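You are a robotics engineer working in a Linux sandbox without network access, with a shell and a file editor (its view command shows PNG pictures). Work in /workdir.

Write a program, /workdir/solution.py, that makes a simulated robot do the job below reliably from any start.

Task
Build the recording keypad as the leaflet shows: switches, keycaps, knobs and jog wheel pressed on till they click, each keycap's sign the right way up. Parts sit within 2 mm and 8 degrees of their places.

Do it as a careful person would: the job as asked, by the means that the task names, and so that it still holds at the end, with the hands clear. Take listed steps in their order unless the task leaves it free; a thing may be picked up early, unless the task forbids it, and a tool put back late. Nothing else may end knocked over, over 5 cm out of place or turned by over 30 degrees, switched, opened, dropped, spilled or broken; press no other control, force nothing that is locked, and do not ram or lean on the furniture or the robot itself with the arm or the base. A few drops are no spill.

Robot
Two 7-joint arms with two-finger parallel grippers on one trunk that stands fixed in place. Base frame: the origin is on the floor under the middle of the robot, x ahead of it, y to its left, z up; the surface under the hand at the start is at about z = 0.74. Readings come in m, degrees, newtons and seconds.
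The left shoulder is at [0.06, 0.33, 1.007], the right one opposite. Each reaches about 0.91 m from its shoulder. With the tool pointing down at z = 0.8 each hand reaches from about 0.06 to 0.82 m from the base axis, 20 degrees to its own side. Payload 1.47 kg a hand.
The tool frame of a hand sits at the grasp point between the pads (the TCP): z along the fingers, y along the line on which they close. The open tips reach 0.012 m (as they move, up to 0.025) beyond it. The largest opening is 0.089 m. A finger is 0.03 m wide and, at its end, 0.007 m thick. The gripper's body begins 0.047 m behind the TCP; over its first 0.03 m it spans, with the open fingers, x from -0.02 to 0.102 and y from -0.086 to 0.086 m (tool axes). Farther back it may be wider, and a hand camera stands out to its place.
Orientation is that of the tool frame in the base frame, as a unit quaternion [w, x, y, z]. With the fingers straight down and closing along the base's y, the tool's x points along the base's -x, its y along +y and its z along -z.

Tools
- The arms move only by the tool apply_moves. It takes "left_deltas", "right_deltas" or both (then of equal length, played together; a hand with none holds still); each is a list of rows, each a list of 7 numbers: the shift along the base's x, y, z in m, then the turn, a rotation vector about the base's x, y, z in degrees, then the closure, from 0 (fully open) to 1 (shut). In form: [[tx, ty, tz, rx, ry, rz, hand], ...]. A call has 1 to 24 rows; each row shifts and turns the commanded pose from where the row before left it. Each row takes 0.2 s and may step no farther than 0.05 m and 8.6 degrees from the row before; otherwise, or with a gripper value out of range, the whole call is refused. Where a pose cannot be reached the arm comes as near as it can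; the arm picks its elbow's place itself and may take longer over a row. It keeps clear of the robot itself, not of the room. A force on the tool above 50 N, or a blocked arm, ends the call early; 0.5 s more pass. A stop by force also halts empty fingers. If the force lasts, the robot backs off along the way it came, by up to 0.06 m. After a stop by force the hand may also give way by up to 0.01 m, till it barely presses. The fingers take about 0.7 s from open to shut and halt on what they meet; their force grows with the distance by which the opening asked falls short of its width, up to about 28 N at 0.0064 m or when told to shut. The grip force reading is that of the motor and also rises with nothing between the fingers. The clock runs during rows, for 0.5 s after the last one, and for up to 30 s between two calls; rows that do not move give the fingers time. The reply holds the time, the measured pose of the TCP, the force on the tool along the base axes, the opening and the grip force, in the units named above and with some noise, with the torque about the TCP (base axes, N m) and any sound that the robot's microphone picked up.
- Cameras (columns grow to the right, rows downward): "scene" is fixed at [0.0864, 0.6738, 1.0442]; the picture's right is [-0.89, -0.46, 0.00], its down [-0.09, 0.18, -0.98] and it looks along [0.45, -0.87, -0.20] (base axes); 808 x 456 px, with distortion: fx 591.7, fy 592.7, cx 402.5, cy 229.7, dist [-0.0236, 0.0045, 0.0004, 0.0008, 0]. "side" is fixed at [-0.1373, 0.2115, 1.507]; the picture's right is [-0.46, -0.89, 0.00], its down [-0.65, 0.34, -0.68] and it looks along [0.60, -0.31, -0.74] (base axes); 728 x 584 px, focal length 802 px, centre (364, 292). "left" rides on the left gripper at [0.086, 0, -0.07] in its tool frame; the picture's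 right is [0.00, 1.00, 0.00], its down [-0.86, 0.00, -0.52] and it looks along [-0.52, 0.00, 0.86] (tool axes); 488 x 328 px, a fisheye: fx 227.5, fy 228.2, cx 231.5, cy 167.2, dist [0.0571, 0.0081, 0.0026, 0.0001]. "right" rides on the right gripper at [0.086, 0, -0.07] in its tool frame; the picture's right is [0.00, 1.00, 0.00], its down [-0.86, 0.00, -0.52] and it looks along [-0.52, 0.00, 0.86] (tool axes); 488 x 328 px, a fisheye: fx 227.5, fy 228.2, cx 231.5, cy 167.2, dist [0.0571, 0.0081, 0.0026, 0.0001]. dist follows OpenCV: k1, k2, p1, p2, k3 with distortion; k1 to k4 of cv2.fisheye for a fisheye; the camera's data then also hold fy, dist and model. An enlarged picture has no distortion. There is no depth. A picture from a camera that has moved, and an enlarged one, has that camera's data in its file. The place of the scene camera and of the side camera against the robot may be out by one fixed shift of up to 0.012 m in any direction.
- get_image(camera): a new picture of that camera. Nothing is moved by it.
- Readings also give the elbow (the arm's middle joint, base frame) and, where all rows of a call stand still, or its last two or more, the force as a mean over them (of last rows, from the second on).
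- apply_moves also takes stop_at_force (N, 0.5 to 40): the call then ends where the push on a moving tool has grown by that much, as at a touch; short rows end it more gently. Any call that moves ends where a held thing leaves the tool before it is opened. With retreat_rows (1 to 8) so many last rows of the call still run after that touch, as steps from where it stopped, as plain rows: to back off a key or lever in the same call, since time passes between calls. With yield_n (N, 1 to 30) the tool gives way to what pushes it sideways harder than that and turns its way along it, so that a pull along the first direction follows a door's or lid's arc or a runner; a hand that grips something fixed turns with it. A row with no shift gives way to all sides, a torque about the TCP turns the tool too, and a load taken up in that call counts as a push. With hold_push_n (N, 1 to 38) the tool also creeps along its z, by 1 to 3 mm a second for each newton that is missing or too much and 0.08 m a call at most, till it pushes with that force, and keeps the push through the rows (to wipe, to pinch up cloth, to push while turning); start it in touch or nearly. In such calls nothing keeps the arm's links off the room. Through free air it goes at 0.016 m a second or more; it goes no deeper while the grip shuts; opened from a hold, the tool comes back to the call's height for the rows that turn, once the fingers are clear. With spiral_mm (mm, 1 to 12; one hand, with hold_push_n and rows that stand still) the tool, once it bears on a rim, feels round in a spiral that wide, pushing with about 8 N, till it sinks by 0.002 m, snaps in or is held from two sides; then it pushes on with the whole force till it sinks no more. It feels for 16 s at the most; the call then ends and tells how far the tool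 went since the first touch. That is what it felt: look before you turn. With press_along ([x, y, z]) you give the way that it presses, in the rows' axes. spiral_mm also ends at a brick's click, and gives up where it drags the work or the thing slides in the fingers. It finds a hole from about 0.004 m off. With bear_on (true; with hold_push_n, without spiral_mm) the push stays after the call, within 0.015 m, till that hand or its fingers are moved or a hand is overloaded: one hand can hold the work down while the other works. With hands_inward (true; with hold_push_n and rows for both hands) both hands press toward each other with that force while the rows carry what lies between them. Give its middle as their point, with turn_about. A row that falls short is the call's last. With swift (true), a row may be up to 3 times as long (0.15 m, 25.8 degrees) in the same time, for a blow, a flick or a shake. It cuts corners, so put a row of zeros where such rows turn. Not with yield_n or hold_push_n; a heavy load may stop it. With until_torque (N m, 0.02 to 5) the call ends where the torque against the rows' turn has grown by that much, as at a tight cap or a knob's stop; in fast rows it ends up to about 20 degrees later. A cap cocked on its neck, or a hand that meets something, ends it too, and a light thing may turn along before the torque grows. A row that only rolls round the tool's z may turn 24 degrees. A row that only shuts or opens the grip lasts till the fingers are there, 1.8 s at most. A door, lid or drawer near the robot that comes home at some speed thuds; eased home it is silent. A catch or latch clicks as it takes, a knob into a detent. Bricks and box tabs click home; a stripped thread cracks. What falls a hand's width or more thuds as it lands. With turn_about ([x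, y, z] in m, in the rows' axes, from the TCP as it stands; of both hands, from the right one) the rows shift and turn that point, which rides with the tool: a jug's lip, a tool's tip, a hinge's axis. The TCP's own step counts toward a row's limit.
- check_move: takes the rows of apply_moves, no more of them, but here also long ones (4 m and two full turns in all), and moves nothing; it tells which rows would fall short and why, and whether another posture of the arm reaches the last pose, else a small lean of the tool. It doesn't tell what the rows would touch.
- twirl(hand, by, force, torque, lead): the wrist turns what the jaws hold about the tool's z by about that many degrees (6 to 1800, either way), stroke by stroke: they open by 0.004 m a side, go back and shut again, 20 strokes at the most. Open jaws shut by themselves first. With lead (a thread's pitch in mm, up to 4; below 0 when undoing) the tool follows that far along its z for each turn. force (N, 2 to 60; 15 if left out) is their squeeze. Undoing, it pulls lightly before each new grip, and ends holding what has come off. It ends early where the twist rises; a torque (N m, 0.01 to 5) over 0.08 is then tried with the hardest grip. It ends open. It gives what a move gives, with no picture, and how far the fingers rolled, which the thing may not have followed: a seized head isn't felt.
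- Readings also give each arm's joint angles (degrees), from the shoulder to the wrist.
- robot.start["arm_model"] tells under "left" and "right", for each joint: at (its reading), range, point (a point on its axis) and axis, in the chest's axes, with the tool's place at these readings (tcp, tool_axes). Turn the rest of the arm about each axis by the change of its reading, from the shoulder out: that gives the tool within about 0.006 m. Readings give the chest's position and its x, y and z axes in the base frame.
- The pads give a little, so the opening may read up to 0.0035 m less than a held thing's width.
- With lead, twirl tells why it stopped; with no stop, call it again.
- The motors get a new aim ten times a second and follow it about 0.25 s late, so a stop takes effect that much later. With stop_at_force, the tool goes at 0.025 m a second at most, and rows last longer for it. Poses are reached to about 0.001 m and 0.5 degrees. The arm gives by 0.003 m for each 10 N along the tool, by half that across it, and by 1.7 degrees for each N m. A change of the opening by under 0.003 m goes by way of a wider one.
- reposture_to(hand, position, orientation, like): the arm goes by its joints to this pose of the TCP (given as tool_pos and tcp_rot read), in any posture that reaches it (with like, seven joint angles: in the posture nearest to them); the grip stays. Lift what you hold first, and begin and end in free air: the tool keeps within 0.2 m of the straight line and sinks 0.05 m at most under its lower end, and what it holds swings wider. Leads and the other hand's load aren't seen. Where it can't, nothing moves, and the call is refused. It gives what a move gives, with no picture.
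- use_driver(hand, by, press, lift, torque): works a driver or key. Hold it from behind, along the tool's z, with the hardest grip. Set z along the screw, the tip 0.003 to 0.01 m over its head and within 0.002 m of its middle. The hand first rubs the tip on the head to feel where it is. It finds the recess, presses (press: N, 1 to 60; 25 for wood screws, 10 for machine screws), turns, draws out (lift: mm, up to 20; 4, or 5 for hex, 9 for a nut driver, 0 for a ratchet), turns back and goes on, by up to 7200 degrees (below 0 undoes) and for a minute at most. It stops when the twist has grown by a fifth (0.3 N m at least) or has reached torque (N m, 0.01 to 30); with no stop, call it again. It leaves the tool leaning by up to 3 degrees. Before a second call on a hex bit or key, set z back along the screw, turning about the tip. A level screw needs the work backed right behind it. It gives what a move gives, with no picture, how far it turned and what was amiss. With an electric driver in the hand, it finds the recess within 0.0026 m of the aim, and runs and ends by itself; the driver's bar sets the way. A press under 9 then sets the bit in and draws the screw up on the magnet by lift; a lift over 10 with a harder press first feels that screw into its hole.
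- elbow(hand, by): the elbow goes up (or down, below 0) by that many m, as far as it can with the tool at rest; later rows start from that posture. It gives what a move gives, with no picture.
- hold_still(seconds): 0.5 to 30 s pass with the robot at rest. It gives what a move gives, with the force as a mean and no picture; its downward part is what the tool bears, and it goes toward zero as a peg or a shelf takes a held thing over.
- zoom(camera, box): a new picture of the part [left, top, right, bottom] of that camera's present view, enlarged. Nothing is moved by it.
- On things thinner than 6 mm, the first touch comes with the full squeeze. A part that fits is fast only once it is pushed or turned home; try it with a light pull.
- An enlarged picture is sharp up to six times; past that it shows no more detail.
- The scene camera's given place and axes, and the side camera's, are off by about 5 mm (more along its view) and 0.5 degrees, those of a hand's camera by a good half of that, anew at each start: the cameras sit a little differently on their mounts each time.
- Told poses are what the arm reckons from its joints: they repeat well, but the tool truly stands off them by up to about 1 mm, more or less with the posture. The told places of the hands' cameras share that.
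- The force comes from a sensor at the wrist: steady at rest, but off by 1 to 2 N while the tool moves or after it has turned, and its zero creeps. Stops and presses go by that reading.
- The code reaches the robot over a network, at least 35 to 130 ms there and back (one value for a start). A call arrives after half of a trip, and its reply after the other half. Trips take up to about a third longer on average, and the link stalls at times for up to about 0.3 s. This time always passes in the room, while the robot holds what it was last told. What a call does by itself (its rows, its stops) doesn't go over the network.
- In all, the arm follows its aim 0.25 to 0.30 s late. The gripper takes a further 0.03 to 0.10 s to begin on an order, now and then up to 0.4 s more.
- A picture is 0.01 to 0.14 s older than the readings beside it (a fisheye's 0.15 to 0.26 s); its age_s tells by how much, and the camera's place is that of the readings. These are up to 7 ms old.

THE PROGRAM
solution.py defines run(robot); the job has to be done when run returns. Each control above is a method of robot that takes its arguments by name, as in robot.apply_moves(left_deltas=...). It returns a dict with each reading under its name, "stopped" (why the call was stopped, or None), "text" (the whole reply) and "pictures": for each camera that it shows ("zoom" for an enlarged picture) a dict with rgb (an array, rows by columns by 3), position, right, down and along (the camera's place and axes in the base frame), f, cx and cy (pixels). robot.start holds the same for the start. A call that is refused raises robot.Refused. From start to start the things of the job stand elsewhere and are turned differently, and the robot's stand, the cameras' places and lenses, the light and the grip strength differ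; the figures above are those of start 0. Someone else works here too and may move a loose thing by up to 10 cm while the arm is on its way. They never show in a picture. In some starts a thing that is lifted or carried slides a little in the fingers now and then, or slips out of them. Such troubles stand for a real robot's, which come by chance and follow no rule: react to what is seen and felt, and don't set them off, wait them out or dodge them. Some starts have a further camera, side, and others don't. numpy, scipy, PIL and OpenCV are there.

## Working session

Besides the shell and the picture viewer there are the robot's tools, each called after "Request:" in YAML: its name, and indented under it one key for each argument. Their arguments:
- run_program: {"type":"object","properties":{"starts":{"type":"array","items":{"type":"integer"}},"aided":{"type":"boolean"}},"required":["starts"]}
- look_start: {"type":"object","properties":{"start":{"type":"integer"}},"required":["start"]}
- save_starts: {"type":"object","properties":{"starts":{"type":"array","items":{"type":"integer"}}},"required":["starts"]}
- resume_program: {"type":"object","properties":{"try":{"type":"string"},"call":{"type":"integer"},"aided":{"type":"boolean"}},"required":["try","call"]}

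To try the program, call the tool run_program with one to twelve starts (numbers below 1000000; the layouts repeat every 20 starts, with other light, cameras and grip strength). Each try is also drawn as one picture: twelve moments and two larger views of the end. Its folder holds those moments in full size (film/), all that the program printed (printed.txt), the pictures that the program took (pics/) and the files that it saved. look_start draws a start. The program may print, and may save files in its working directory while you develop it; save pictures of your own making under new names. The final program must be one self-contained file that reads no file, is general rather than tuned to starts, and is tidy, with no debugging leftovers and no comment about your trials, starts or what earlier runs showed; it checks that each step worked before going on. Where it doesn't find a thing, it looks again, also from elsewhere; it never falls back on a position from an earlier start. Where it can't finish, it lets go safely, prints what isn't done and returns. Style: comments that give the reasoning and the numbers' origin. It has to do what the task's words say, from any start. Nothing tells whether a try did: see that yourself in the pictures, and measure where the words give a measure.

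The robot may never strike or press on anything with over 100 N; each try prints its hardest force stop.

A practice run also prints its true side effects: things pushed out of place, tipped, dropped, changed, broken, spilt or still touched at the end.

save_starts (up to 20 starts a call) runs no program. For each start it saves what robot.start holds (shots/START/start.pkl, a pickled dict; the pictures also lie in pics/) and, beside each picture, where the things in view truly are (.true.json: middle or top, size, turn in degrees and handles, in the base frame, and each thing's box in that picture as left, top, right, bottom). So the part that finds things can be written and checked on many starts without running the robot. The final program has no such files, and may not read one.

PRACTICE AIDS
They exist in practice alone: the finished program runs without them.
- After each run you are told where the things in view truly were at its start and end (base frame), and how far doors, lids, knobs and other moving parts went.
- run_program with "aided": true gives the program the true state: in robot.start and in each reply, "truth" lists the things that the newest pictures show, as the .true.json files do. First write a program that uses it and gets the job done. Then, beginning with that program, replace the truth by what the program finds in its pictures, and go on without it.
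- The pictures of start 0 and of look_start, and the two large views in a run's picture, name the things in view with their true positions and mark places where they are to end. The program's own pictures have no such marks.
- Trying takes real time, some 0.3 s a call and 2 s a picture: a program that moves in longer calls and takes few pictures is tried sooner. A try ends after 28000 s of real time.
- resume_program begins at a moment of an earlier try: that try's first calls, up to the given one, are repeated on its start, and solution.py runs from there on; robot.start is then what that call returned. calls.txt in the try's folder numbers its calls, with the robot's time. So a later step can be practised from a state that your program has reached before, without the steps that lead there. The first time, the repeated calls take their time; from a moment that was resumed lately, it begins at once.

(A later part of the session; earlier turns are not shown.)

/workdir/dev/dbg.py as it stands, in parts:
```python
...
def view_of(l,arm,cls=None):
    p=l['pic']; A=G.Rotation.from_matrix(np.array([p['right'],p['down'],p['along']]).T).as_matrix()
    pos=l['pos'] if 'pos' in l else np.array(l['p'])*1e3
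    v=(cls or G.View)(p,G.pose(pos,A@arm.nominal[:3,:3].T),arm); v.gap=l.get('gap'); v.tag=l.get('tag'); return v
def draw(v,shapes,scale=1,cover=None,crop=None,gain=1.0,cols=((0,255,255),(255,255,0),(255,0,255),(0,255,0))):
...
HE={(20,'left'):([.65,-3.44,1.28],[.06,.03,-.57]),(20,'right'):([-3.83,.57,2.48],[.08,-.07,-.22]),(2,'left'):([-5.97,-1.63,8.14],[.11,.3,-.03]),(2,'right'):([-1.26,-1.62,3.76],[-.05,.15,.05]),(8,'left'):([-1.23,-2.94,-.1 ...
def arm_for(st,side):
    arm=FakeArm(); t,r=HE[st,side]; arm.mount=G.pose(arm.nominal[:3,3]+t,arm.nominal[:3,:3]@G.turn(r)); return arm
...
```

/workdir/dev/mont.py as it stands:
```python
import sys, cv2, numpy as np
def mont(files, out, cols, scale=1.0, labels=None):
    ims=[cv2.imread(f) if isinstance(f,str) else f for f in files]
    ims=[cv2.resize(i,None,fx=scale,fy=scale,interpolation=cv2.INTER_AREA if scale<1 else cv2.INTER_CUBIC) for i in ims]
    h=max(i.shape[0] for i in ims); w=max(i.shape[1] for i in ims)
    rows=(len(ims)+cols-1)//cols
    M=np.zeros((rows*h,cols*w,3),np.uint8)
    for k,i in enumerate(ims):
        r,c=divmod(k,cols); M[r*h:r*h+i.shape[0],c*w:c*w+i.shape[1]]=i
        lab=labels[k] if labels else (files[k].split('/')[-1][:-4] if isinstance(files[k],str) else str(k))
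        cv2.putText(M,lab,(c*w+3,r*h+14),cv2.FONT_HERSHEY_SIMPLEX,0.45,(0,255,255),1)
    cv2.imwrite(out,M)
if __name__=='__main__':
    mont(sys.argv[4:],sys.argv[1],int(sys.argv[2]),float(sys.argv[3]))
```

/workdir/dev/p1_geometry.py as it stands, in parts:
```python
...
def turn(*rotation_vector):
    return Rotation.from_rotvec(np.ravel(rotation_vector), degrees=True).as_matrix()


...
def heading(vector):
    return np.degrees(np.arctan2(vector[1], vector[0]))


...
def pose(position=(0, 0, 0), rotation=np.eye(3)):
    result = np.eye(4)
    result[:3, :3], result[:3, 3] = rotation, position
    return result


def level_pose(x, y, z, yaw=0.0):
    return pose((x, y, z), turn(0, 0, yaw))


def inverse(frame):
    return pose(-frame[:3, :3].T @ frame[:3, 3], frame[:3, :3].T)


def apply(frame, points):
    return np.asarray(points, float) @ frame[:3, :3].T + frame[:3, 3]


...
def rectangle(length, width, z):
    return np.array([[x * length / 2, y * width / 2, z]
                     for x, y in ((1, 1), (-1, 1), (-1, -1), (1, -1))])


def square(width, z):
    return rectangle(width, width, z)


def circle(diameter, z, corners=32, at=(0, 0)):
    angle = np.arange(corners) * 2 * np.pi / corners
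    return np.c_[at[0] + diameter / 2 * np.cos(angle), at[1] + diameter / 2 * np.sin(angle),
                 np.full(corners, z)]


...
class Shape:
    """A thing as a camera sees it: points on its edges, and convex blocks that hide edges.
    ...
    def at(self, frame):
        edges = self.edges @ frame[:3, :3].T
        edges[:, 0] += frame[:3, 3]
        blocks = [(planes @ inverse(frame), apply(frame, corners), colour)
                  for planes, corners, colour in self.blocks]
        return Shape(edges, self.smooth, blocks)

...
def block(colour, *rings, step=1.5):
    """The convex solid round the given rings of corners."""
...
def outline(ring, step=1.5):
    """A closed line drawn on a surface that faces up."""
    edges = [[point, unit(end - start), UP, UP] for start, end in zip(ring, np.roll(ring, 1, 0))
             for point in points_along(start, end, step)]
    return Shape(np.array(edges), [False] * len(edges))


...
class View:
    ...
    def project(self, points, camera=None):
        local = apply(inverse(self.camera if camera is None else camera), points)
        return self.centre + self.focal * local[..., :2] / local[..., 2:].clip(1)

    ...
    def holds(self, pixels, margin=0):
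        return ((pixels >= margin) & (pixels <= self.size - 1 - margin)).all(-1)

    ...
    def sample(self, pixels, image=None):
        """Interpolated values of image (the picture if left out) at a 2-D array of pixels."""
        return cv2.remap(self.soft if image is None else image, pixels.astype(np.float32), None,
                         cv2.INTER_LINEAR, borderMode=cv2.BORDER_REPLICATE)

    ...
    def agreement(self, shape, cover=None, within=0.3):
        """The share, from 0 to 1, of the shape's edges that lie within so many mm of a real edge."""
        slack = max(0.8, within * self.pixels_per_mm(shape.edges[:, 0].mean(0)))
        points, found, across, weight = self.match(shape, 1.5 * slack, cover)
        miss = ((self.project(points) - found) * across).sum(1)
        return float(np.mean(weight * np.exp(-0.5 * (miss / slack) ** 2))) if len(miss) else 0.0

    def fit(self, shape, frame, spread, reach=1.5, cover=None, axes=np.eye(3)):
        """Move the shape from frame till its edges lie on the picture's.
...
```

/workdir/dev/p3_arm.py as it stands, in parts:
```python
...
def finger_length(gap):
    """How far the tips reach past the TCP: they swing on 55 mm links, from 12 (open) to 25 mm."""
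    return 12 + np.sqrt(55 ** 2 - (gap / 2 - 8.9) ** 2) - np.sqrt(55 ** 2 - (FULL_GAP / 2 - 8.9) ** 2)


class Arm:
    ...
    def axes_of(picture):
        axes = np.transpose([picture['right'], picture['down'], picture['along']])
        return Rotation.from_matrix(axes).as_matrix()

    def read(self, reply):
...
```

Request:
run_program:
  starts: [8]

```text
start 8: the program ran to its end; ended at 248 s after 175 calls; force stops 0; side effects: none; picture: runs/009_start8/film.png
truly, at the start (base frame, m): keypad case middle [0.462, 0.06, 0.757], turned -90.0 degrees; key switch middle [0.396, 0.294, 0.754], turned -95.0 degrees; key switch middle [0.271, 0.248, 0.749], turned 38.0 degrees; key switch middle [0.498, 0.272, 0.749], turned -38.0 degrees; key switch middle [0.289, 0.117, 0.749], turned -109.0 degrees; key switch middle [0.445, 0.336, 0.748], turned -81.0 degrees; key switch middle [0.443, 0.26, 0.754], turned -95.0 degrees; key switch middle [0.441, 0.23, 0.754], turned -95.0 degrees; key switch middle [0.439, 0.201, 0.754], turned -95.0 degrees; blue keycap middle [0.369, -0.169, 0.745], turned 73.0 degrees; black keycap middle [0.306, -0.227, 0.745], turned 91.0 degrees; green keycap middle [0.493, -0.224, 0.745], turned -86.0 degrees; red keycap middle [0.308, -0.047, 0.745], turned -145.0 degrees; orange keycap middle [0.337, -0.296, 0.745], turned -163.0 degrees; purple keycap middle [0.337, -0.124, 0.745], turned -148.0 degrees; yellow keycap middle [0.603, -0.039, 0.745], turned -62.0 degrees
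truly, at the end (base frame, m): keypad case middle [0.462, 0.06, 0.757], turned -90.0 degrees; key switch middle [0.396, 0.294, 0.754], turned -95.0 degrees; key switch middle [0.271, 0.248, 0.749], turned 38.0 degrees; key switch middle [0.498, 0.272, 0.749], turned -38.0 degrees; key switch middle [0.289, 0.117, 0.749], turned -109.0 degrees; key switch middle [0.445, 0.336, 0.748], turned -81.0 degrees; key switch middle [0.443, 0.26, 0.754], turned -95.0 degrees; key switch middle [0.441, 0.23, 0.754], turned -95.0 degrees; key switch middle [0.439, 0.201, 0.754], turned -95.0 degrees; blue keycap middle [0.369, -0.169, 0.745], turned 73.0 degrees; black keycap middle [0.306, -0.227, 0.745], turned 91.0 degrees; green keycap middle [0.493, -0.224, 0.745], turned -86.0 degrees; red keycap middle [0.308, -0.047, 0.745], turned -145.0 degrees; orange keycap middle [0.337, -0.296, 0.745], turned -163.0 degrees; purple keycap middle [0.337, -0.124, 0.745], turned -148.0 degrees; yellow keycap middle [0.603, -0.039, 0.745], turned -62.0 degrees
wheel gap 43.7 [ 620.5 -278.1  768.3] None
0 [ 0.8  0.  25.1] F [-0.5 -0.5  1. ] M [0.02, -0.02, 0.0] [ 29.  16.   1. 135.  -1.  29. -89.] stopped in row 2 (right hand):
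15 [ 0.  -0.1 28. ] F [0.1 0.  0.7] M [-0.05, 0.02, 0.01] [  20.   17.    5.  134.   25.   34. -116.] stopped in row 2 (right hand):
30 [ 0.6 -0.6 29.2] F [-0.1 -0.4  0.9] M [-0.02, -0.03, 0.0] [  12.   20.    7.  129.   40.   45. -134.] stopped in row 2 (right hand):
40 [-0.8 -0.2 29.1] F [ 0.1 -0.2  0.7] M [-0.03, 0.02, 0.03] [   7.   24.    7.  126.   46.   53. -142.] stopped in row 2 (right hand):
50 [ 0.4  0.5 27.8] F [ 0.1 -0.6  0.5] M [0.01, -0.02, -0.02] [   2.   30.    8.  121.   50.   62. -147.] stopped in row 2 (right hand):
60 [ 0.1 -0.1 25.6] F [ 0.  -0.4  0.9] M [-0.03, -0.01, 0.0] [  -2.   36.    9.  116.   51.   71. -151.] stopped in row 2 (right hand):
-15 [ 0.1 -0.2 28.1] F [-0.6 -0.2  0.7] M [0.02, -0.03, 0.01] [ 32.  17.   3. 133. -28.  35. -62.] stopped in row 2 (right hand):
-25 [ 0.9  0.3 29.3] F [ 0.1  0.2 -0.1] M [-0.03, 0.0, -0.01] [ 36.  19.   3. 130. -39.  43. -49.] stopped in row 2 (right hand):
-35 [ 0.1  0.  29.2] F [-0.2  0.4  0.5] M [0.0, -0.01, 0.0] [ 40.  22.   4. 127. -47.  52. -40.] stopped in row 2 (right hand):
-42 [ 0.2  0.9 37.6] F [ 0.  -0.1  0.1] M [0.02, -0.01, 0.0] [ 43.  24.   4. 124. -51.  59. -35.] stopped in row 2 (right hand):
real 256.59136867523193
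```

```bash
cd /workdir; cat >> dev/dbg.py <<'E'
import p3_arm as A3
class Stub:
    def __init__(s,start): s.start=start
def load(run,cls=None,mod=None):
    """views of a recorded run: list of View with .tag .gap .k (call index)"""
    d=pickle.load(open(f'/workdir/runs/{run}/log.pkl','rb')); M=mod or A3
    arms={s:M.Arm(Stub(d['start']),s) for s in ('left','right')}; V=[]
    for k,c in enumerate(d['log']):
        if c['name']=='zoom':
            a=arms[c['args']['camera']]; p=c['reply']['pictures']['zoom']
            v=(cls or M.View)(p,G.pose(a.position,a.axes_of(p)@a.told_mount[:3,:3].T),a); v.tag=c['tag']; v.gap=a.gap; v.k=k; V.append(v)
        elif 'left_tool_pos' in c['reply']:
            for a in arms.values(): a.read(c['reply'])
    return d,arms,V
E
cat > /tmp/v.py <<'E'
import sys; sys.path.insert(0,'/workdir/dev')
from dbg import *
d,arms,V=load('009_start8')
print([(i,v.tag,round(v.focal)) for i,v in enumerate(V)])
idx=[0,1,4,5,6,7,8,9,12,17,20,21,34,37,38]
mont([np.ascontiguousarray(np.clip(V[i].rgb[...,::-1]*1.3,0,255).astype(np.uint8)[84:404,84:404]) if 'wheel' not in V[i].tag else cv2.resize(V[i].rgb[...,::-1].copy(),(320,320)) for i in idx],'view/a.png',5,1.0,[f'{i} {V[i].tag}' for i in idx])
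E
python /tmp/v.py
```

```text
[(0, 'switch', 1655), (1, 'switch', 1655), (2, 'switch', 1655), (3, 'switch', 1655), (4, 'switch', 1714), (5, 'switch', 1737), (6, 'lying', 1655), (7, 'lying', 1655), (8, 'lying', 1637), (9, 'teal', 1658), (10, 'teal', 1631), (11, 'teal', 1655), (12, 'teal', 1714), (13, 'pink', 1661), (14, 'gold', 1664), (15, 'white', 1664), (16, 'white', 1637), (17, 'red', 1708), (18, 'red', 1744), (19, 'red', 1705), (20, 'red', 1771), (21, 'red', 1792), (22, 'purple', 1714), (23, 'purple', 1734), (24, 'blue', 1734), (25, 'blue', 1705), (26, 'black', 1705), (27, 'black', 1714), (28, 'orange', 1730), (29, 'orange', 1714), (30, 'green', 1734), (31, 'green', 1730), (32, 'yellow', 1730), (33, 'yellow', 1705), (34, 'wheel', 1118), (35, 'wheel', 1107), (36, 'wheel', 1103), (37, 'wheel', 1138), (38, 'wheel held', 887)]
```

View /workdir/view/a.png

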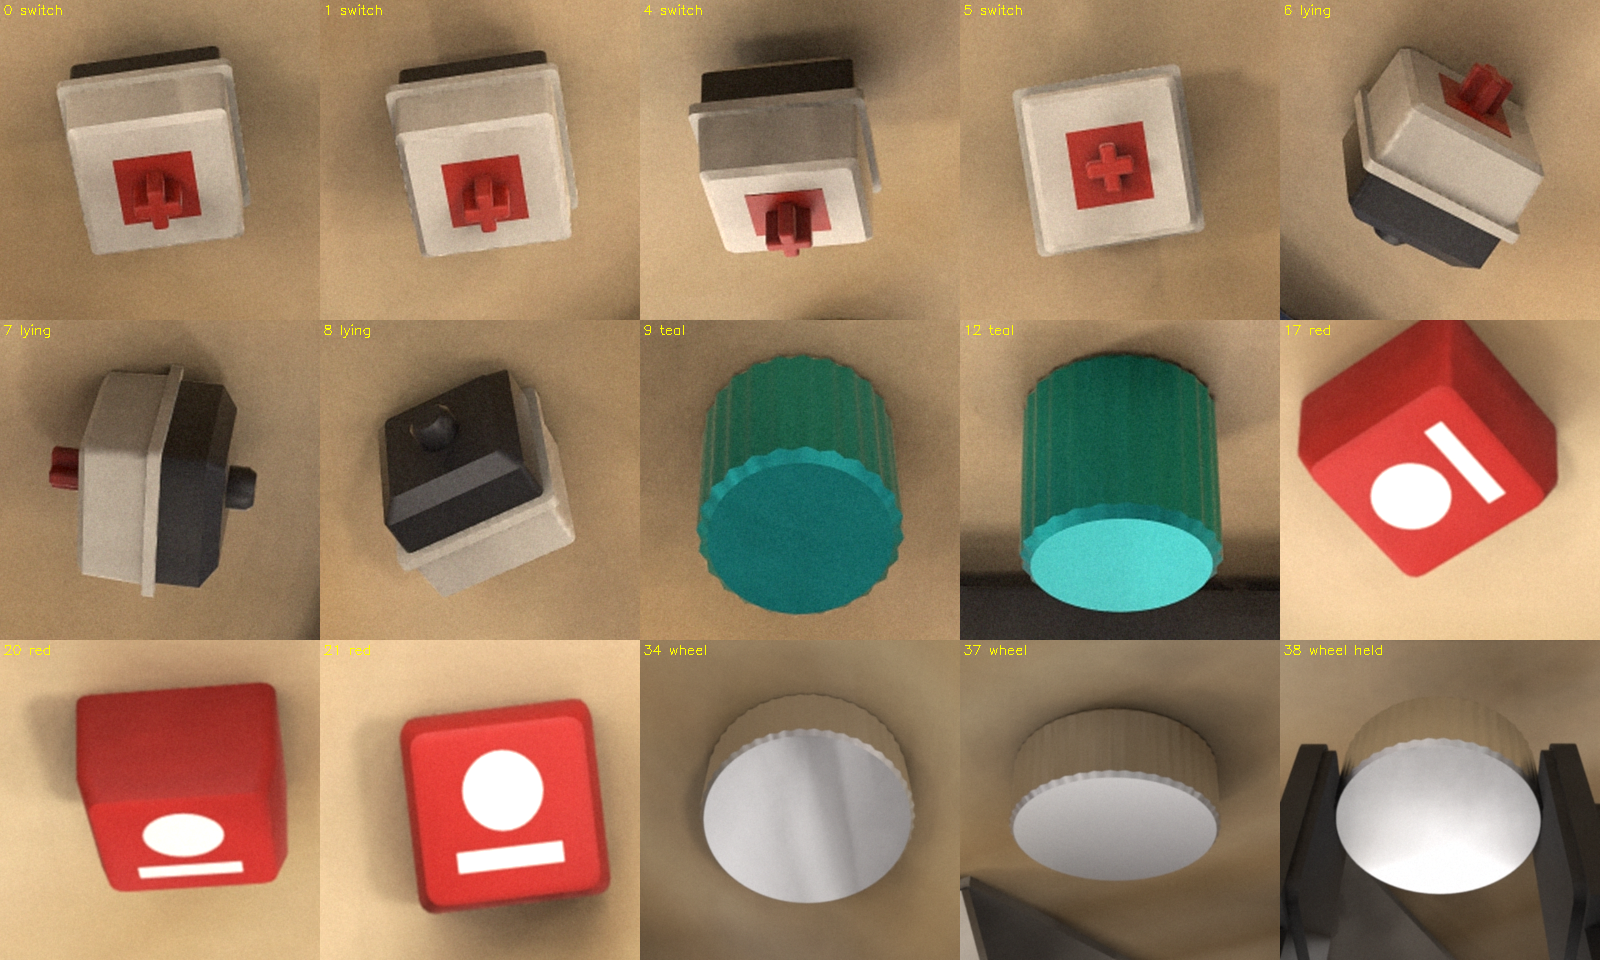

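```bash
cd /workdir; cat > /tmp/dim.py <<'E'
import sys; sys.path.insert(0,'/workdir/dev')
from dbg import *
from p1_geometry import *
d,arms,V=load('009_start8')
for s,a in arms.items():
    t,r=HE[8,s]; a.mount=arm_for(8,s).mount
    a.mount=inverse(pose([0,0,0],arm_for(8,s).nominal[:3,:3]@a.told_mount[:3,:3].T))@a.mount
def rsq(w,z,r):
    a=np.radians([0,30,60,90]); c=np.c_[np.cos(a),np.sin(a),0*a]*r+[w/2-r,w/2-r,z]
    return np.concatenate([c@turn(0,0,90*k).T for k in range(4)])
def switch(p):
    return (block('black',circle(4,0,12),circle(4,p['b0'],12),step=1)+block('black',square(p['wc'],p['b0']),square(p['wb'],p['b1']),square(p['wb'],p['f0']),step=1)
     +block('white',square(p['wf'],p['f0']),square(p['wf'],p['f1']),step=1)+block('white',square(p['wh'],p['f1']),square(p['wt'],p['h']),step=1)
     +outline(square(p['wr'],p['h']),1)+block('red',rectangle(p['ws'],p['ts'],p['h']),rectangle(p['ws'],p['ts'],p['top']),step=1)+block('red',rectangle(p['ts'],p['ws'],p['h']),rectangle(p['ts'],p['ws'],p['top']),step=1))
def cap(p): return block('c',rsq(p['w0'],0,p['r']),rsq(p['w0'],p['z1'],p['r']),rsq(p['w1'],p['h'],p['r']),step=1)
def knob(p): return block('c',circle(p['d'],0),circle(p['d'],p['h']-p['c']),circle(p['d1'],p['h']))
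def tune(make,p,items,fixed=()):
    F=[f for _,f,_ in items]
    for step in (0.6,0.4,0.3,0.2,0.1,0.1,0.05):
        S=make(p)
        F=[v.fit(S,f,np.array(sp,float),reach=2.5 if step==.6 else .7) for (v,_,sp),f in zip(items,F)]
        def sc(p):
            S=make(p); return np.mean([v.agreement(S.at(f),within=max(step*.7,.1)) for (v,_,_),f in zip(items,F)])
        best=sc(p)
        for k in p:
            if k in fixed: continue
            for sg in (1,-1):
                while True:
                    q=dict(p); q[k]+=sg*step; s=sc(q)
                    if s>best: best,p=s,q
                    else: break
    print({k:round(x,2) for k,x in p.items()},round(best,2))
    for f in F: print('  ',f[:3,3],round(heading(f[:3,0]),1),round(np.degrees(np.arccos(f[2,2])),1))
    return [draw(v,[make(p).at(f)],crop=(apply(f,[0,0,8]),15 if 'wheel' not in v.tag else 30,330),gain=1.2) for (v,_,_),f in zip(items,F)]
up=[3,3,.3,0,0,5]
ly=pose([445,336,748],turn(0,0,-81)@turn(0,99,0))@pose([0,0,-9.5])
best=max((V[6].agreement(switch(dict(b0=2.5,b1=4,wc=11.5,wb=14,f0=8.3,f1=9.2,wf=15.6,wh=14,wt=14,h=15,wr=6.5,ws=4,ts=1.3,top=19)).at(pose([445,336,748],turn(0,0,y)@turn(0,99,0))@pose([0,0,-9.5])),within=.7),y) for y in range(0,360,5)); print(best)
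ly=pose([445,336,748],turn(0,0,best[1])@turn(0,99,0))@pose([0,0,-9.5])
ims=tune(switch,dict(b0=2.5,b1=4,wc=11.5,wb=14,f0=8.3,f1=9.2,wf=15.6,wh=14,wt=14,h=15,wr=6.5,ws=4,ts=1.3,top=19),[(V[i],level_pose(498,272,740,-38),up) for i in range(6)]+[(V[i],ly,[2,2,1,4,4,4]) for i in (6,7,8)])
ims=[ims[i] for i in (0,4,5,6,7,8)]
a=tune(cap,dict(w0=18,w1=16,z1=2,h=11,r=1.5),[(V[i],level_pose(308,-47,740,-145),up) for i in range(17,22)]+[(V[i],level_pose(337,-124,740,-148),up) for i in (22,23)]); ims+=[a[0],a[3],a[4]]
a=tune(knob,dict(d=18,d1=16,c=1,h=16),[(V[i],level_pose(493,188,740),[3,3,.3,0,0,0]) for i in range(9,13)]); ims+=[a[0],a[3]]
a=tune(knob,dict(d=44,d1=42,c=1,h=15),[(V[i],level_pose(621,-278,740),[3,3,.3,0,0,0]) for i in range(34,38)]); ims+=[a[3]]
mont(ims,'/workdir/view/a.png',4)
E
time python /tmp/dim.py
```

```text
(0.68886030851533, 100)
{'b0': 3.15, 'b1': 4.25, 'wc': 12.3, 'wb': 13.6, 'f0': 8.3, 'f1': 9.4, 'wf': 15.6, 'wh': 14.15, 'wt': 13.85, 'h': 15, 'wr': 6.9, 'ws': 3.9, 'ts': 1.3, 'top': 19.05} 0.55
   [498.34 272.12 739.98] -38.3 0.0
   [498.98 272.09 740.02] -38.3 nan
   [498.75 272.54 740.  ] -38.4 nan
   [498.46 272.57 739.94] -38.4 0.0
   [498.29 272.68 739.88] -38.6 0.0
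   [498.11 271.86 740.09] -38.1 0.0
   [446.63 326.78 749.18] -79.8 99.1
   [446.56 326.98 748.77] -75.2 99.0
   [446.73 326.58 749.73] -76.2 97.3
{'w0': 17.9, 'w1': 15.7, 'z1': 7.6, 'h': 10.9, 'r': 1.45} 0.66
   [307.56 -46.77 739.84] -144.7 nan
   [307.75 -46.87 740.06] -144.7 0.0
   [307.28 -46.95 739.91] -144.9 nan
   [307.36 -46.75 739.94] -144.9 0.0
   [307.6  -46.77 739.98] -144.8 0.0
   [ 336.73 -124.    739.87] -147.8 0.0
   [ 336.85 -124.15  739.96] -147.6 0.0
{'d': 18.05, 'd1': 16.25, 'c': 1.3, 'h': 16} 0.62
   [493.59 188.27 740.08] 0.0 0.0
   [492.28 188.26 740.04] 0.0 0.0
   [492.83 187.05 740.1 ] 0.0 0.0
   [492.98 186.41 740.35] 0.0 0.0
{'d': 44.4, 'd1': 42.6, 'c': 0.95, 'h': 15} 0.58
   [ 619.91 -276.9   740.16] 0.0 0.0
   [ 619.97 -278.19  740.17] 0.0 0.0
   [ 619.4  -278.37  740.  ] 0.0 0.0
   [ 620.37 -278.38  740.15] 0.0 0.0/tmp/dim.py:33: RuntimeWarning: invalid value encountered in arccos
  for f in F: print('  ',f[:3,3],round(heading(f[:3,0]),1),round(np.degrees(np.arccos(f[2,2])),1))

real	0m9.595s
user	0m9.638s
sys	0m0.180s
```

View /workdir/view/a.png

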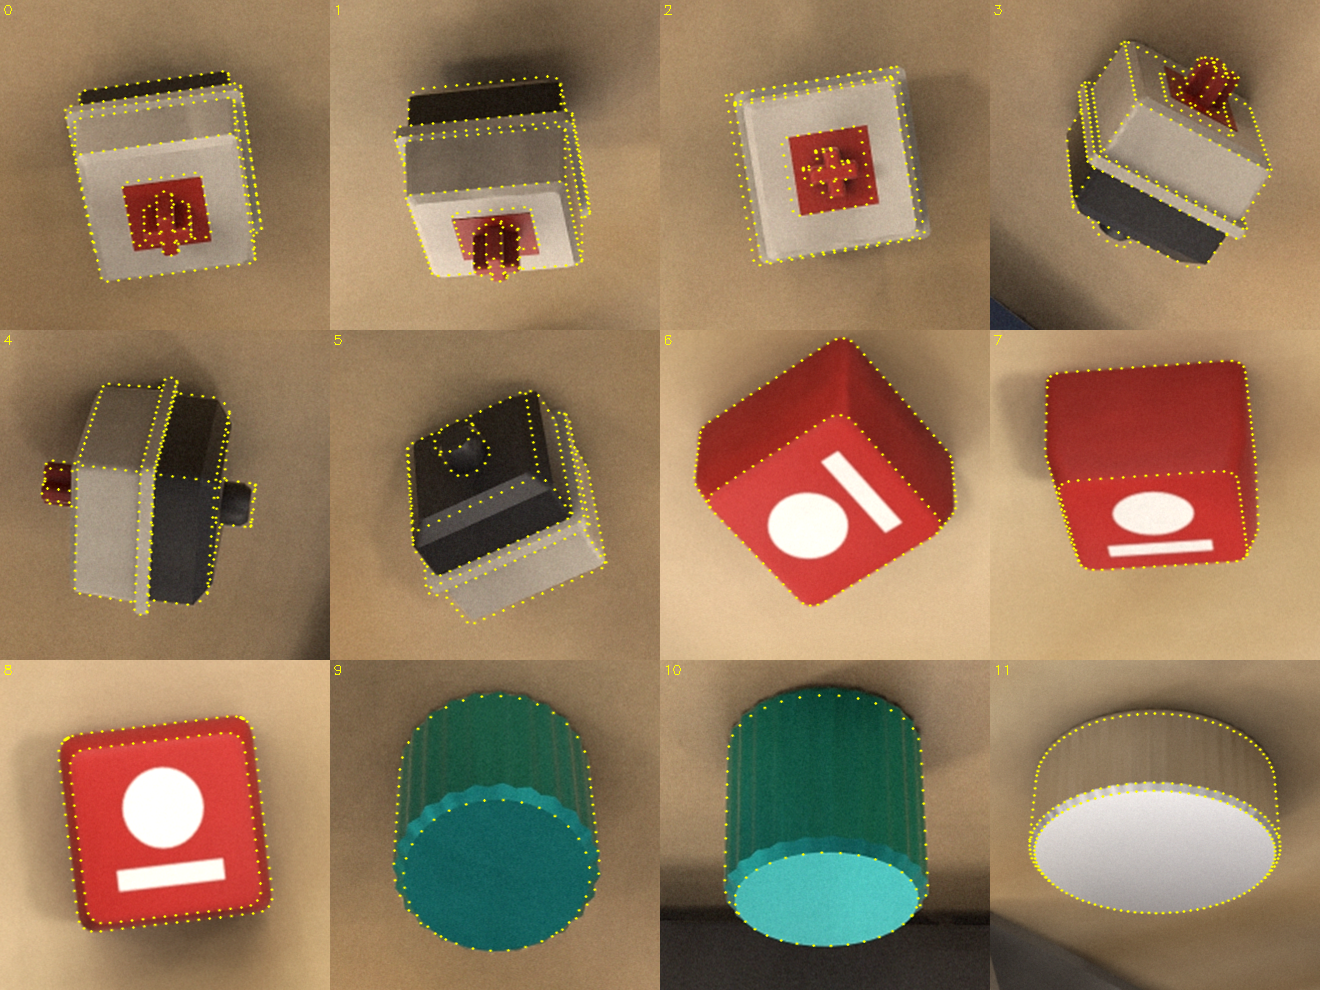

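```bash
cd /workdir; python - <<'E'
src=open('/tmp/dim.py').read().split("up=[3,3")[0]
exec(src)
up=[3,3,.3,0,0,5]
for h in (17,18):
    a=tune(knob,dict(d=18,d1=16.2,c=1,h=h),[(V[i],level_pose(493,188,740),[3,3,.3,0,0,0]) for i in range(9,13)])
for h in (14,16):
    tune(knob,dict(d=44,d1=42.4,c=1,h=h),[(V[i],level_pose(620,-278,740),[3,3,.3,0,0,0]) for i in range(34,38)])
p=dict(b0=3,b1=4.2,wc=11.6,wb=13.8,f0=8.3,f1=9.3,wf=15.6,wh=14,wt=14,h=15,wr=6.9,ws=4,ts=1.3,top=19)
ly=pose([445,336,748],turn(0,0,103.5)@turn(0,99,0))@pose([0,0,-9.5])
b=tune(switch,p,[(V[i],level_pose(498.4,272.3,740,-38.3),up) for i in range(6)]+[(V[i],ly,[2,2,1,4,4,4]) for i in (6,7,8)])
ims=[a[0],a[3],b[7],b[8]]
C=cap(dict(w0=17.9,w1=15.7,z1=7.6,h=11,r=1.5))
T={'white':None,'red':(308,-47,-145),'purple':(337,-124,-148),'blue':(369,-169,73),'black':(306,-227,91),'orange':(337,-296,-163),'green':(493,-224,-86),'yellow':(603,-39,-62)}
v=V[15]; T['white']=max(((v.agreement(C.at(f)),(*f[:2,3],heading(f[:3,0]))) for f in [v.fit(C,level_pose(302,58,740,y),np.array([3,3,.3,0,0,8]),reach=3) for y in range(0,90,10)]))[1]; print(T['white'])
for n,t in T.items():
    acc=[]
    for v in V:
        if v.tag==n:
            f=v.fit(C,level_pose(t[0],t[1],740,t[2]),np.array(up,float),reach=2)
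            g=(np.arange(330)-164.5)/20; X,Y=np.meshgrid(g,-g)
            acc.append(v.sample(v.project(apply(f,np.dstack([X,Y,0*X+11])))))
    im=np.mean(acc,0)[...,::-1].astype(np.uint8).copy()
    pickle.dump(np.mean(acc,0),open(f'/workdir/dev/top_{n}.pkl','wb'))
    for k in range(-8,9,2):
        cv2.line(im,(165+20*k,0),(165+20*k,8),(0,255,255)); cv2.line(im,(0,165+20*k),(8,165+20*k),(0,255,255))
    ims.append(im)
mont(ims,'/workdir/view/a.png',4)
E
```

```text
{'d': 17.95, 'd1': 16.15, 'c': 1.3, 'h': 17} 0.65
   [493.08 187.95 739.91] 0.0 0.0
   [492.77 188.02 739.79] 0.0 0.0
   [492.8  187.53 739.76] 0.0 0.0
   [492.93 187.38 739.92] 0.0 0.0
{'d': 17.75, 'd1': 16.0, 'c': 1.25, 'h': 18} 0.6
   [492.4  187.51 740.02] 0.0 0.0
   [493.56 187.63 740.02] 0.0 0.0
   [492.73 188.48 740.06] 0.0 0.0
   [492.83 189.09 739.93] 0.0 0.0
{'d': 44.9, 'd1': 43.0, 'c': 2.6, 'h': 14.6} 0.51
   [ 620.44 -276.34  739.51] 0.0 0.0
   [ 620.61 -278.65  739.49] 0.0 0.0
   [ 619.45 -279.18  739.31] 0.0 0.0
   [ 620.18 -278.16  739.9 ] 0.0 0.0
{'d': 43.7, 'd1': 42.4, 'c': 2.6, 'h': 16} 0.63
   [ 619.62 -277.19  739.72] 0.0 0.0
   [ 619.62 -277.94  739.77] 0.0 0.0
   [ 619.38 -277.95  739.58] 0.0 0.0
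   [ 619.94 -278.08  739.47] 0.0 0.0
{'b0': 2.8, 'b1': 4.35, 'wc': 10.7, 'wb': 13.7, 'f0': 8.3, 'f1': 9.4, 'wf': 15.6, 'wh': 14.15, 'wt': 13.8, 'h': 15, 'wr': 6.9, 'ws': 3.95, 'ts': 1.3, 'top': 19.05} 0.58
   [498.36 272.11 739.95] -38.4 0.0
   [499.02 272.08 740.07] -38.4 0.0
   [498.78 272.57 740.04] -38.4 0.0
   [498.4  272.61 740.03] -38.4 nan
   [498.31 272.66 739.87] -38.6 0.0
   [498.49 272.34 740.11] -38.4 0.0
   [446.7  326.57 748.86] -80.7 99.2
   [446.58 326.97 748.76] -75.3 99.1
   [446.78 326.72 749.46] -79.9 99.2
(np.float64(301.2068035901635), np.float64(58.546361532901344), np.float64(65.8265335318541))<string>:33: RuntimeWarning: invalid value encountered in arccos
```

View /workdir/view/a.png

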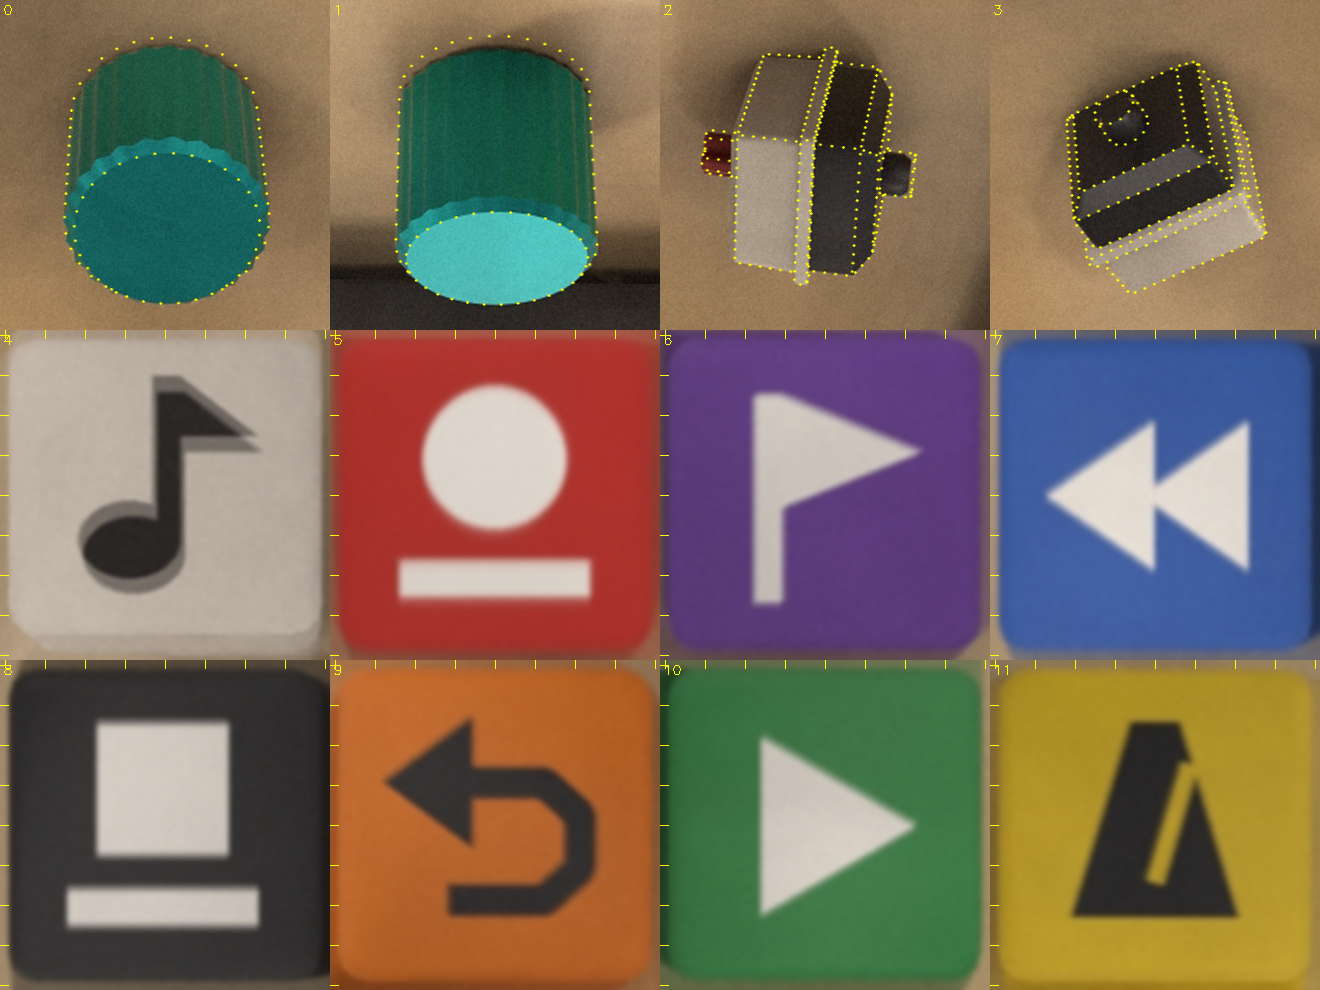

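```bash
cd /workdir; python - <<'E'
src=open('/tmp/dim.py').read().split("up=[3,3")[0]
exec(src)
C=cap(dict(w0=17.9,w1=15.7,z1=7.6,h=11,r=1.5))
g=(np.arange(330)-164.5)/20; X,Y=np.meshgrid(g,-g)
for n in ['orange','purple','yellow','white','blue','black','green','red']:
    ims=[pickle.load(open(f'/workdir/dev/top_{n}.pkl','rb'))]
    if n=='white':
        ims=[]
        for v in (V[15],V[16]):
            fs=[v.fit(C,level_pose(301.2+dx,58.5+dy,740,65.8),np.array([3,3,.3,0,0,5.]),reach=1) for dx in(-1,0,1) for dy in(-1,0,1)]
            f=max(fs,key=lambda f:v.agreement(C.at(f),within=.15)); print(f[:3,3],v.agreement(C.at(f),within=.15))
            ims.append(v.sample(v.project(apply(f,np.dstack([X,Y,0*X+11])))))
    for im in ims:
        gr=im.mean(2)[30:300,30:300]; lo,hi=np.percentile(gr,[5,95]); m=gr>(lo+hi)/2
        if m.mean()>.5: m=~m
        cs,_=cv2.findContours(m.astype(np.uint8),cv2.RETR_EXTERNAL,cv2.CHAIN_APPROX_NONE)
        for c in cs:
            if cv2.contourArea(c)>300:
                q=cv2.approxPolyDP(c,4,True).reshape(-1,2)+30
                print(n,[(round(float((x-164.5)/20),1),round(float((164.5-y)/20),1)) for x,y in q])
# case details
HOLES=[(x,y) for y in (-1,-46) for x in (-72,-47,-22,3)]
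holes=Shape()
for x,y in HOLES: holes=holes+outline(square(14.14,0)+[x,y,0],2.5)
items=[]
for st in (20,2,8):
    dd=pickle.load(open(f'/workdir/runs/008_start{st}/log.pkl','rb')); t=[t for t in dd['truth'] if 'case' in t['name']][0]
    arm=arm_for(st,'left')
    for l in dd['log']:
        if l['side']=='left' and l['tag']=='ba':
            v=view_of(l,arm); items.append((v,v.fit(holes,level_pose(t['centre'][0]*1e3,t['centre'][1]*1e3,762,t['yaw']),np.array([2,2,2,.1,.1,.5]),reach=2)))
def shafts(p):
    S=Shape()
    for x in (-68,-26,16):
        at=(x+p['dx'],47+p['dy'])
        S=S+block('s',circle(p['d'],0,16,at),circle(p['d'],p['h']-p['c'],16,at),circle(p['d1'],p['h'],16,at),step=1)
    return S
def tune2(make,p,items):
    for step in (.4,.2,.1):
        sc=lambda p:(lambda S:np.mean([v.agreement(S.at(f),within=step) for v,f in items]))(make(p))
        best=sc(p)
        for k in list(p)*2:
            for sg in (1,-1):
                while True:
                    q=dict(p); q[k]+=sg*step; s=sc(q)
                    if s>best: best,p=s,q
                    else: break
    print({k:round(x,2) for k,x in p.items()},best); return p
p=tune2(shafts,dict(dx=0,dy=0,d=6,d1=4,c=1,h=12),items)
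body=lambda p:block('g',*[np.concatenate([circle(2*p['r'],z,16,(p['dx']+sx*(p['l']/2-p['r']),p['dy']+sy*(p['w']/2-p['r']))) for sx in(-1,1) for sy in(-1,1)]) for z in (-22,0)],step=4)
q=tune2(body,dict(l=196,w=140,r=5,dx=0,dy=0),items)
ims=[draw(v,[(shafts(p)+body(q)).at(f)],crop=(apply(f,[-68,50,3]),22,330),gain=1.3) for v,f in items if v.holds(v.project(apply(f,[-68,47,5])),30)][:4]
dd=pickle.load(open(f'/workdir/runs/008_start8/log.pkl','rb')); arm=arm_for(8,'left')
def fingers(gap):
    tip=A3.finger_length(gap); S=Shape()
    for s in (-1,1):
        S=S+block('k',*[rectangle(30,6,z)+[0,s*(gap/2+3),0] for z in (tip-38,tip)])+block('k',*[rectangle(16,6,z)+[0,s*(gap/2+9),0] for z in (tip-38,tip-7.5)])
    return S
for l in [l for l in dd['log'] if l['side']=='left' and l['tag'] in('finger','fingers')][4:8]:
    v=view_of(l,arm); ims.append(draw(v,[fingers(l['gap']).at(v.tool)],scale=330/488,gain=2))
mont(ims,'/workdir/view/a.png',4)
E
```

```text
orange [(-1.4, 5.2), (-5.4, 2.1), (-1.3, -1.0), (-1.0, 1.3), (2.3, 1.2), (3.4, 0.1), (3.4, -1.8), (2.0, -3.0), (-2.2, -3.0), (-2.4, -4.2), (-2.1, -4.6), (2.7, -4.5), (4.9, -2.6), (5.0, 0.6), (4.6, 1.3), (2.6, 2.9), (-1.0, 2.9), (-1.1, 5.0)]
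purple [(4.6, 2.2), (-2.1, 5.0), (-3.5, 4.9), (-3.5, -5.3), (-2.4, -5.4), (-2.1, -5.1), (-2.1, -0.8), (-1.9, -0.5)]
yellow [(-1.1, 5.1), (-4.1, -4.5), (4.0, -4.6), (2.1, 2.1), (0.5, -2.8), (0.1, -3.0), (-0.4, -2.7), (1.2, 2.9), (1.8, 3.4), (1.1, 5.1)]
[299.35  59.37 739.96] 0.7167921561064999
[299.57  59.23 739.93] 0.7006325174196469
white [(0.7, 5.1), (-0.6, 5.0), (-0.7, -1.2), (-3.0, -1.4), (-4.2, -2.5), (-4.2, -3.8), (-3.1, -4.8), (-1.1, -5.0), (0.5, -4.0), (0.8, -3.3), (0.9, 2.1), (4.5, 2.1)]
white [(1.0, 5.1), (-0.4, 5.0), (-0.4, -1.1), (-2.7, -1.3), (-4.0, -2.6), (-3.8, -3.9), (-2.6, -4.8), (-0.9, -4.9), (0.7, -3.9), (1.0, -3.3), (1.2, 2.2), (4.7, 2.2)]
blue [(-5.3, -0.0), (-0.2, -3.7), (0.1, -0.7), (4.6, -3.6), (4.6, 3.5), (0.3, 0.6), (-0.0, 0.8), (-0.0, 3.2), (-0.3, 3.5)]
black [(-4.9, -3.4), (-4.7, -5.1), (4.6, -4.9), (4.5, -3.2), (-4.7, -3.2)]
black [(-3.2, 5.1), (-3.4, -1.4), (3.0, -1.5), (3.1, 5.0)]
green [(4.4, 0.1), (-3.0, 4.3), (-3.2, -4.3), (2.5, -1.3)]
red [(-4.8, -3.7), (-4.6, -5.1), (4.7, -5.0), (4.5, -3.3), (-4.5, -3.3)]
red [(-0.5, 5.4), (-1.8, 5.0), (-2.9, 3.9), (-3.5, 2.6), (-3.6, 1.3), (-3.1, 0.0), (-2.2, -1.0), (-1.1, -1.6), (0.4, -1.7), (1.6, -1.4), (2.9, -0.3), (3.5, 0.9), (3.6, 2.2), (3.2, 3.5), (2.3, 4.6), (1.0, 5.3)]
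{'dx': -0.1, 'dy': -0.1, 'd': 6.0, 'd1': 4, 'c': 1.1, 'h': 12.2} 0.5981156645394542
{'l': 195.6, 'w': 139.6, 'r': 4.9, 'dx': 0, 'dy': 0} 0.6379442006552315
```

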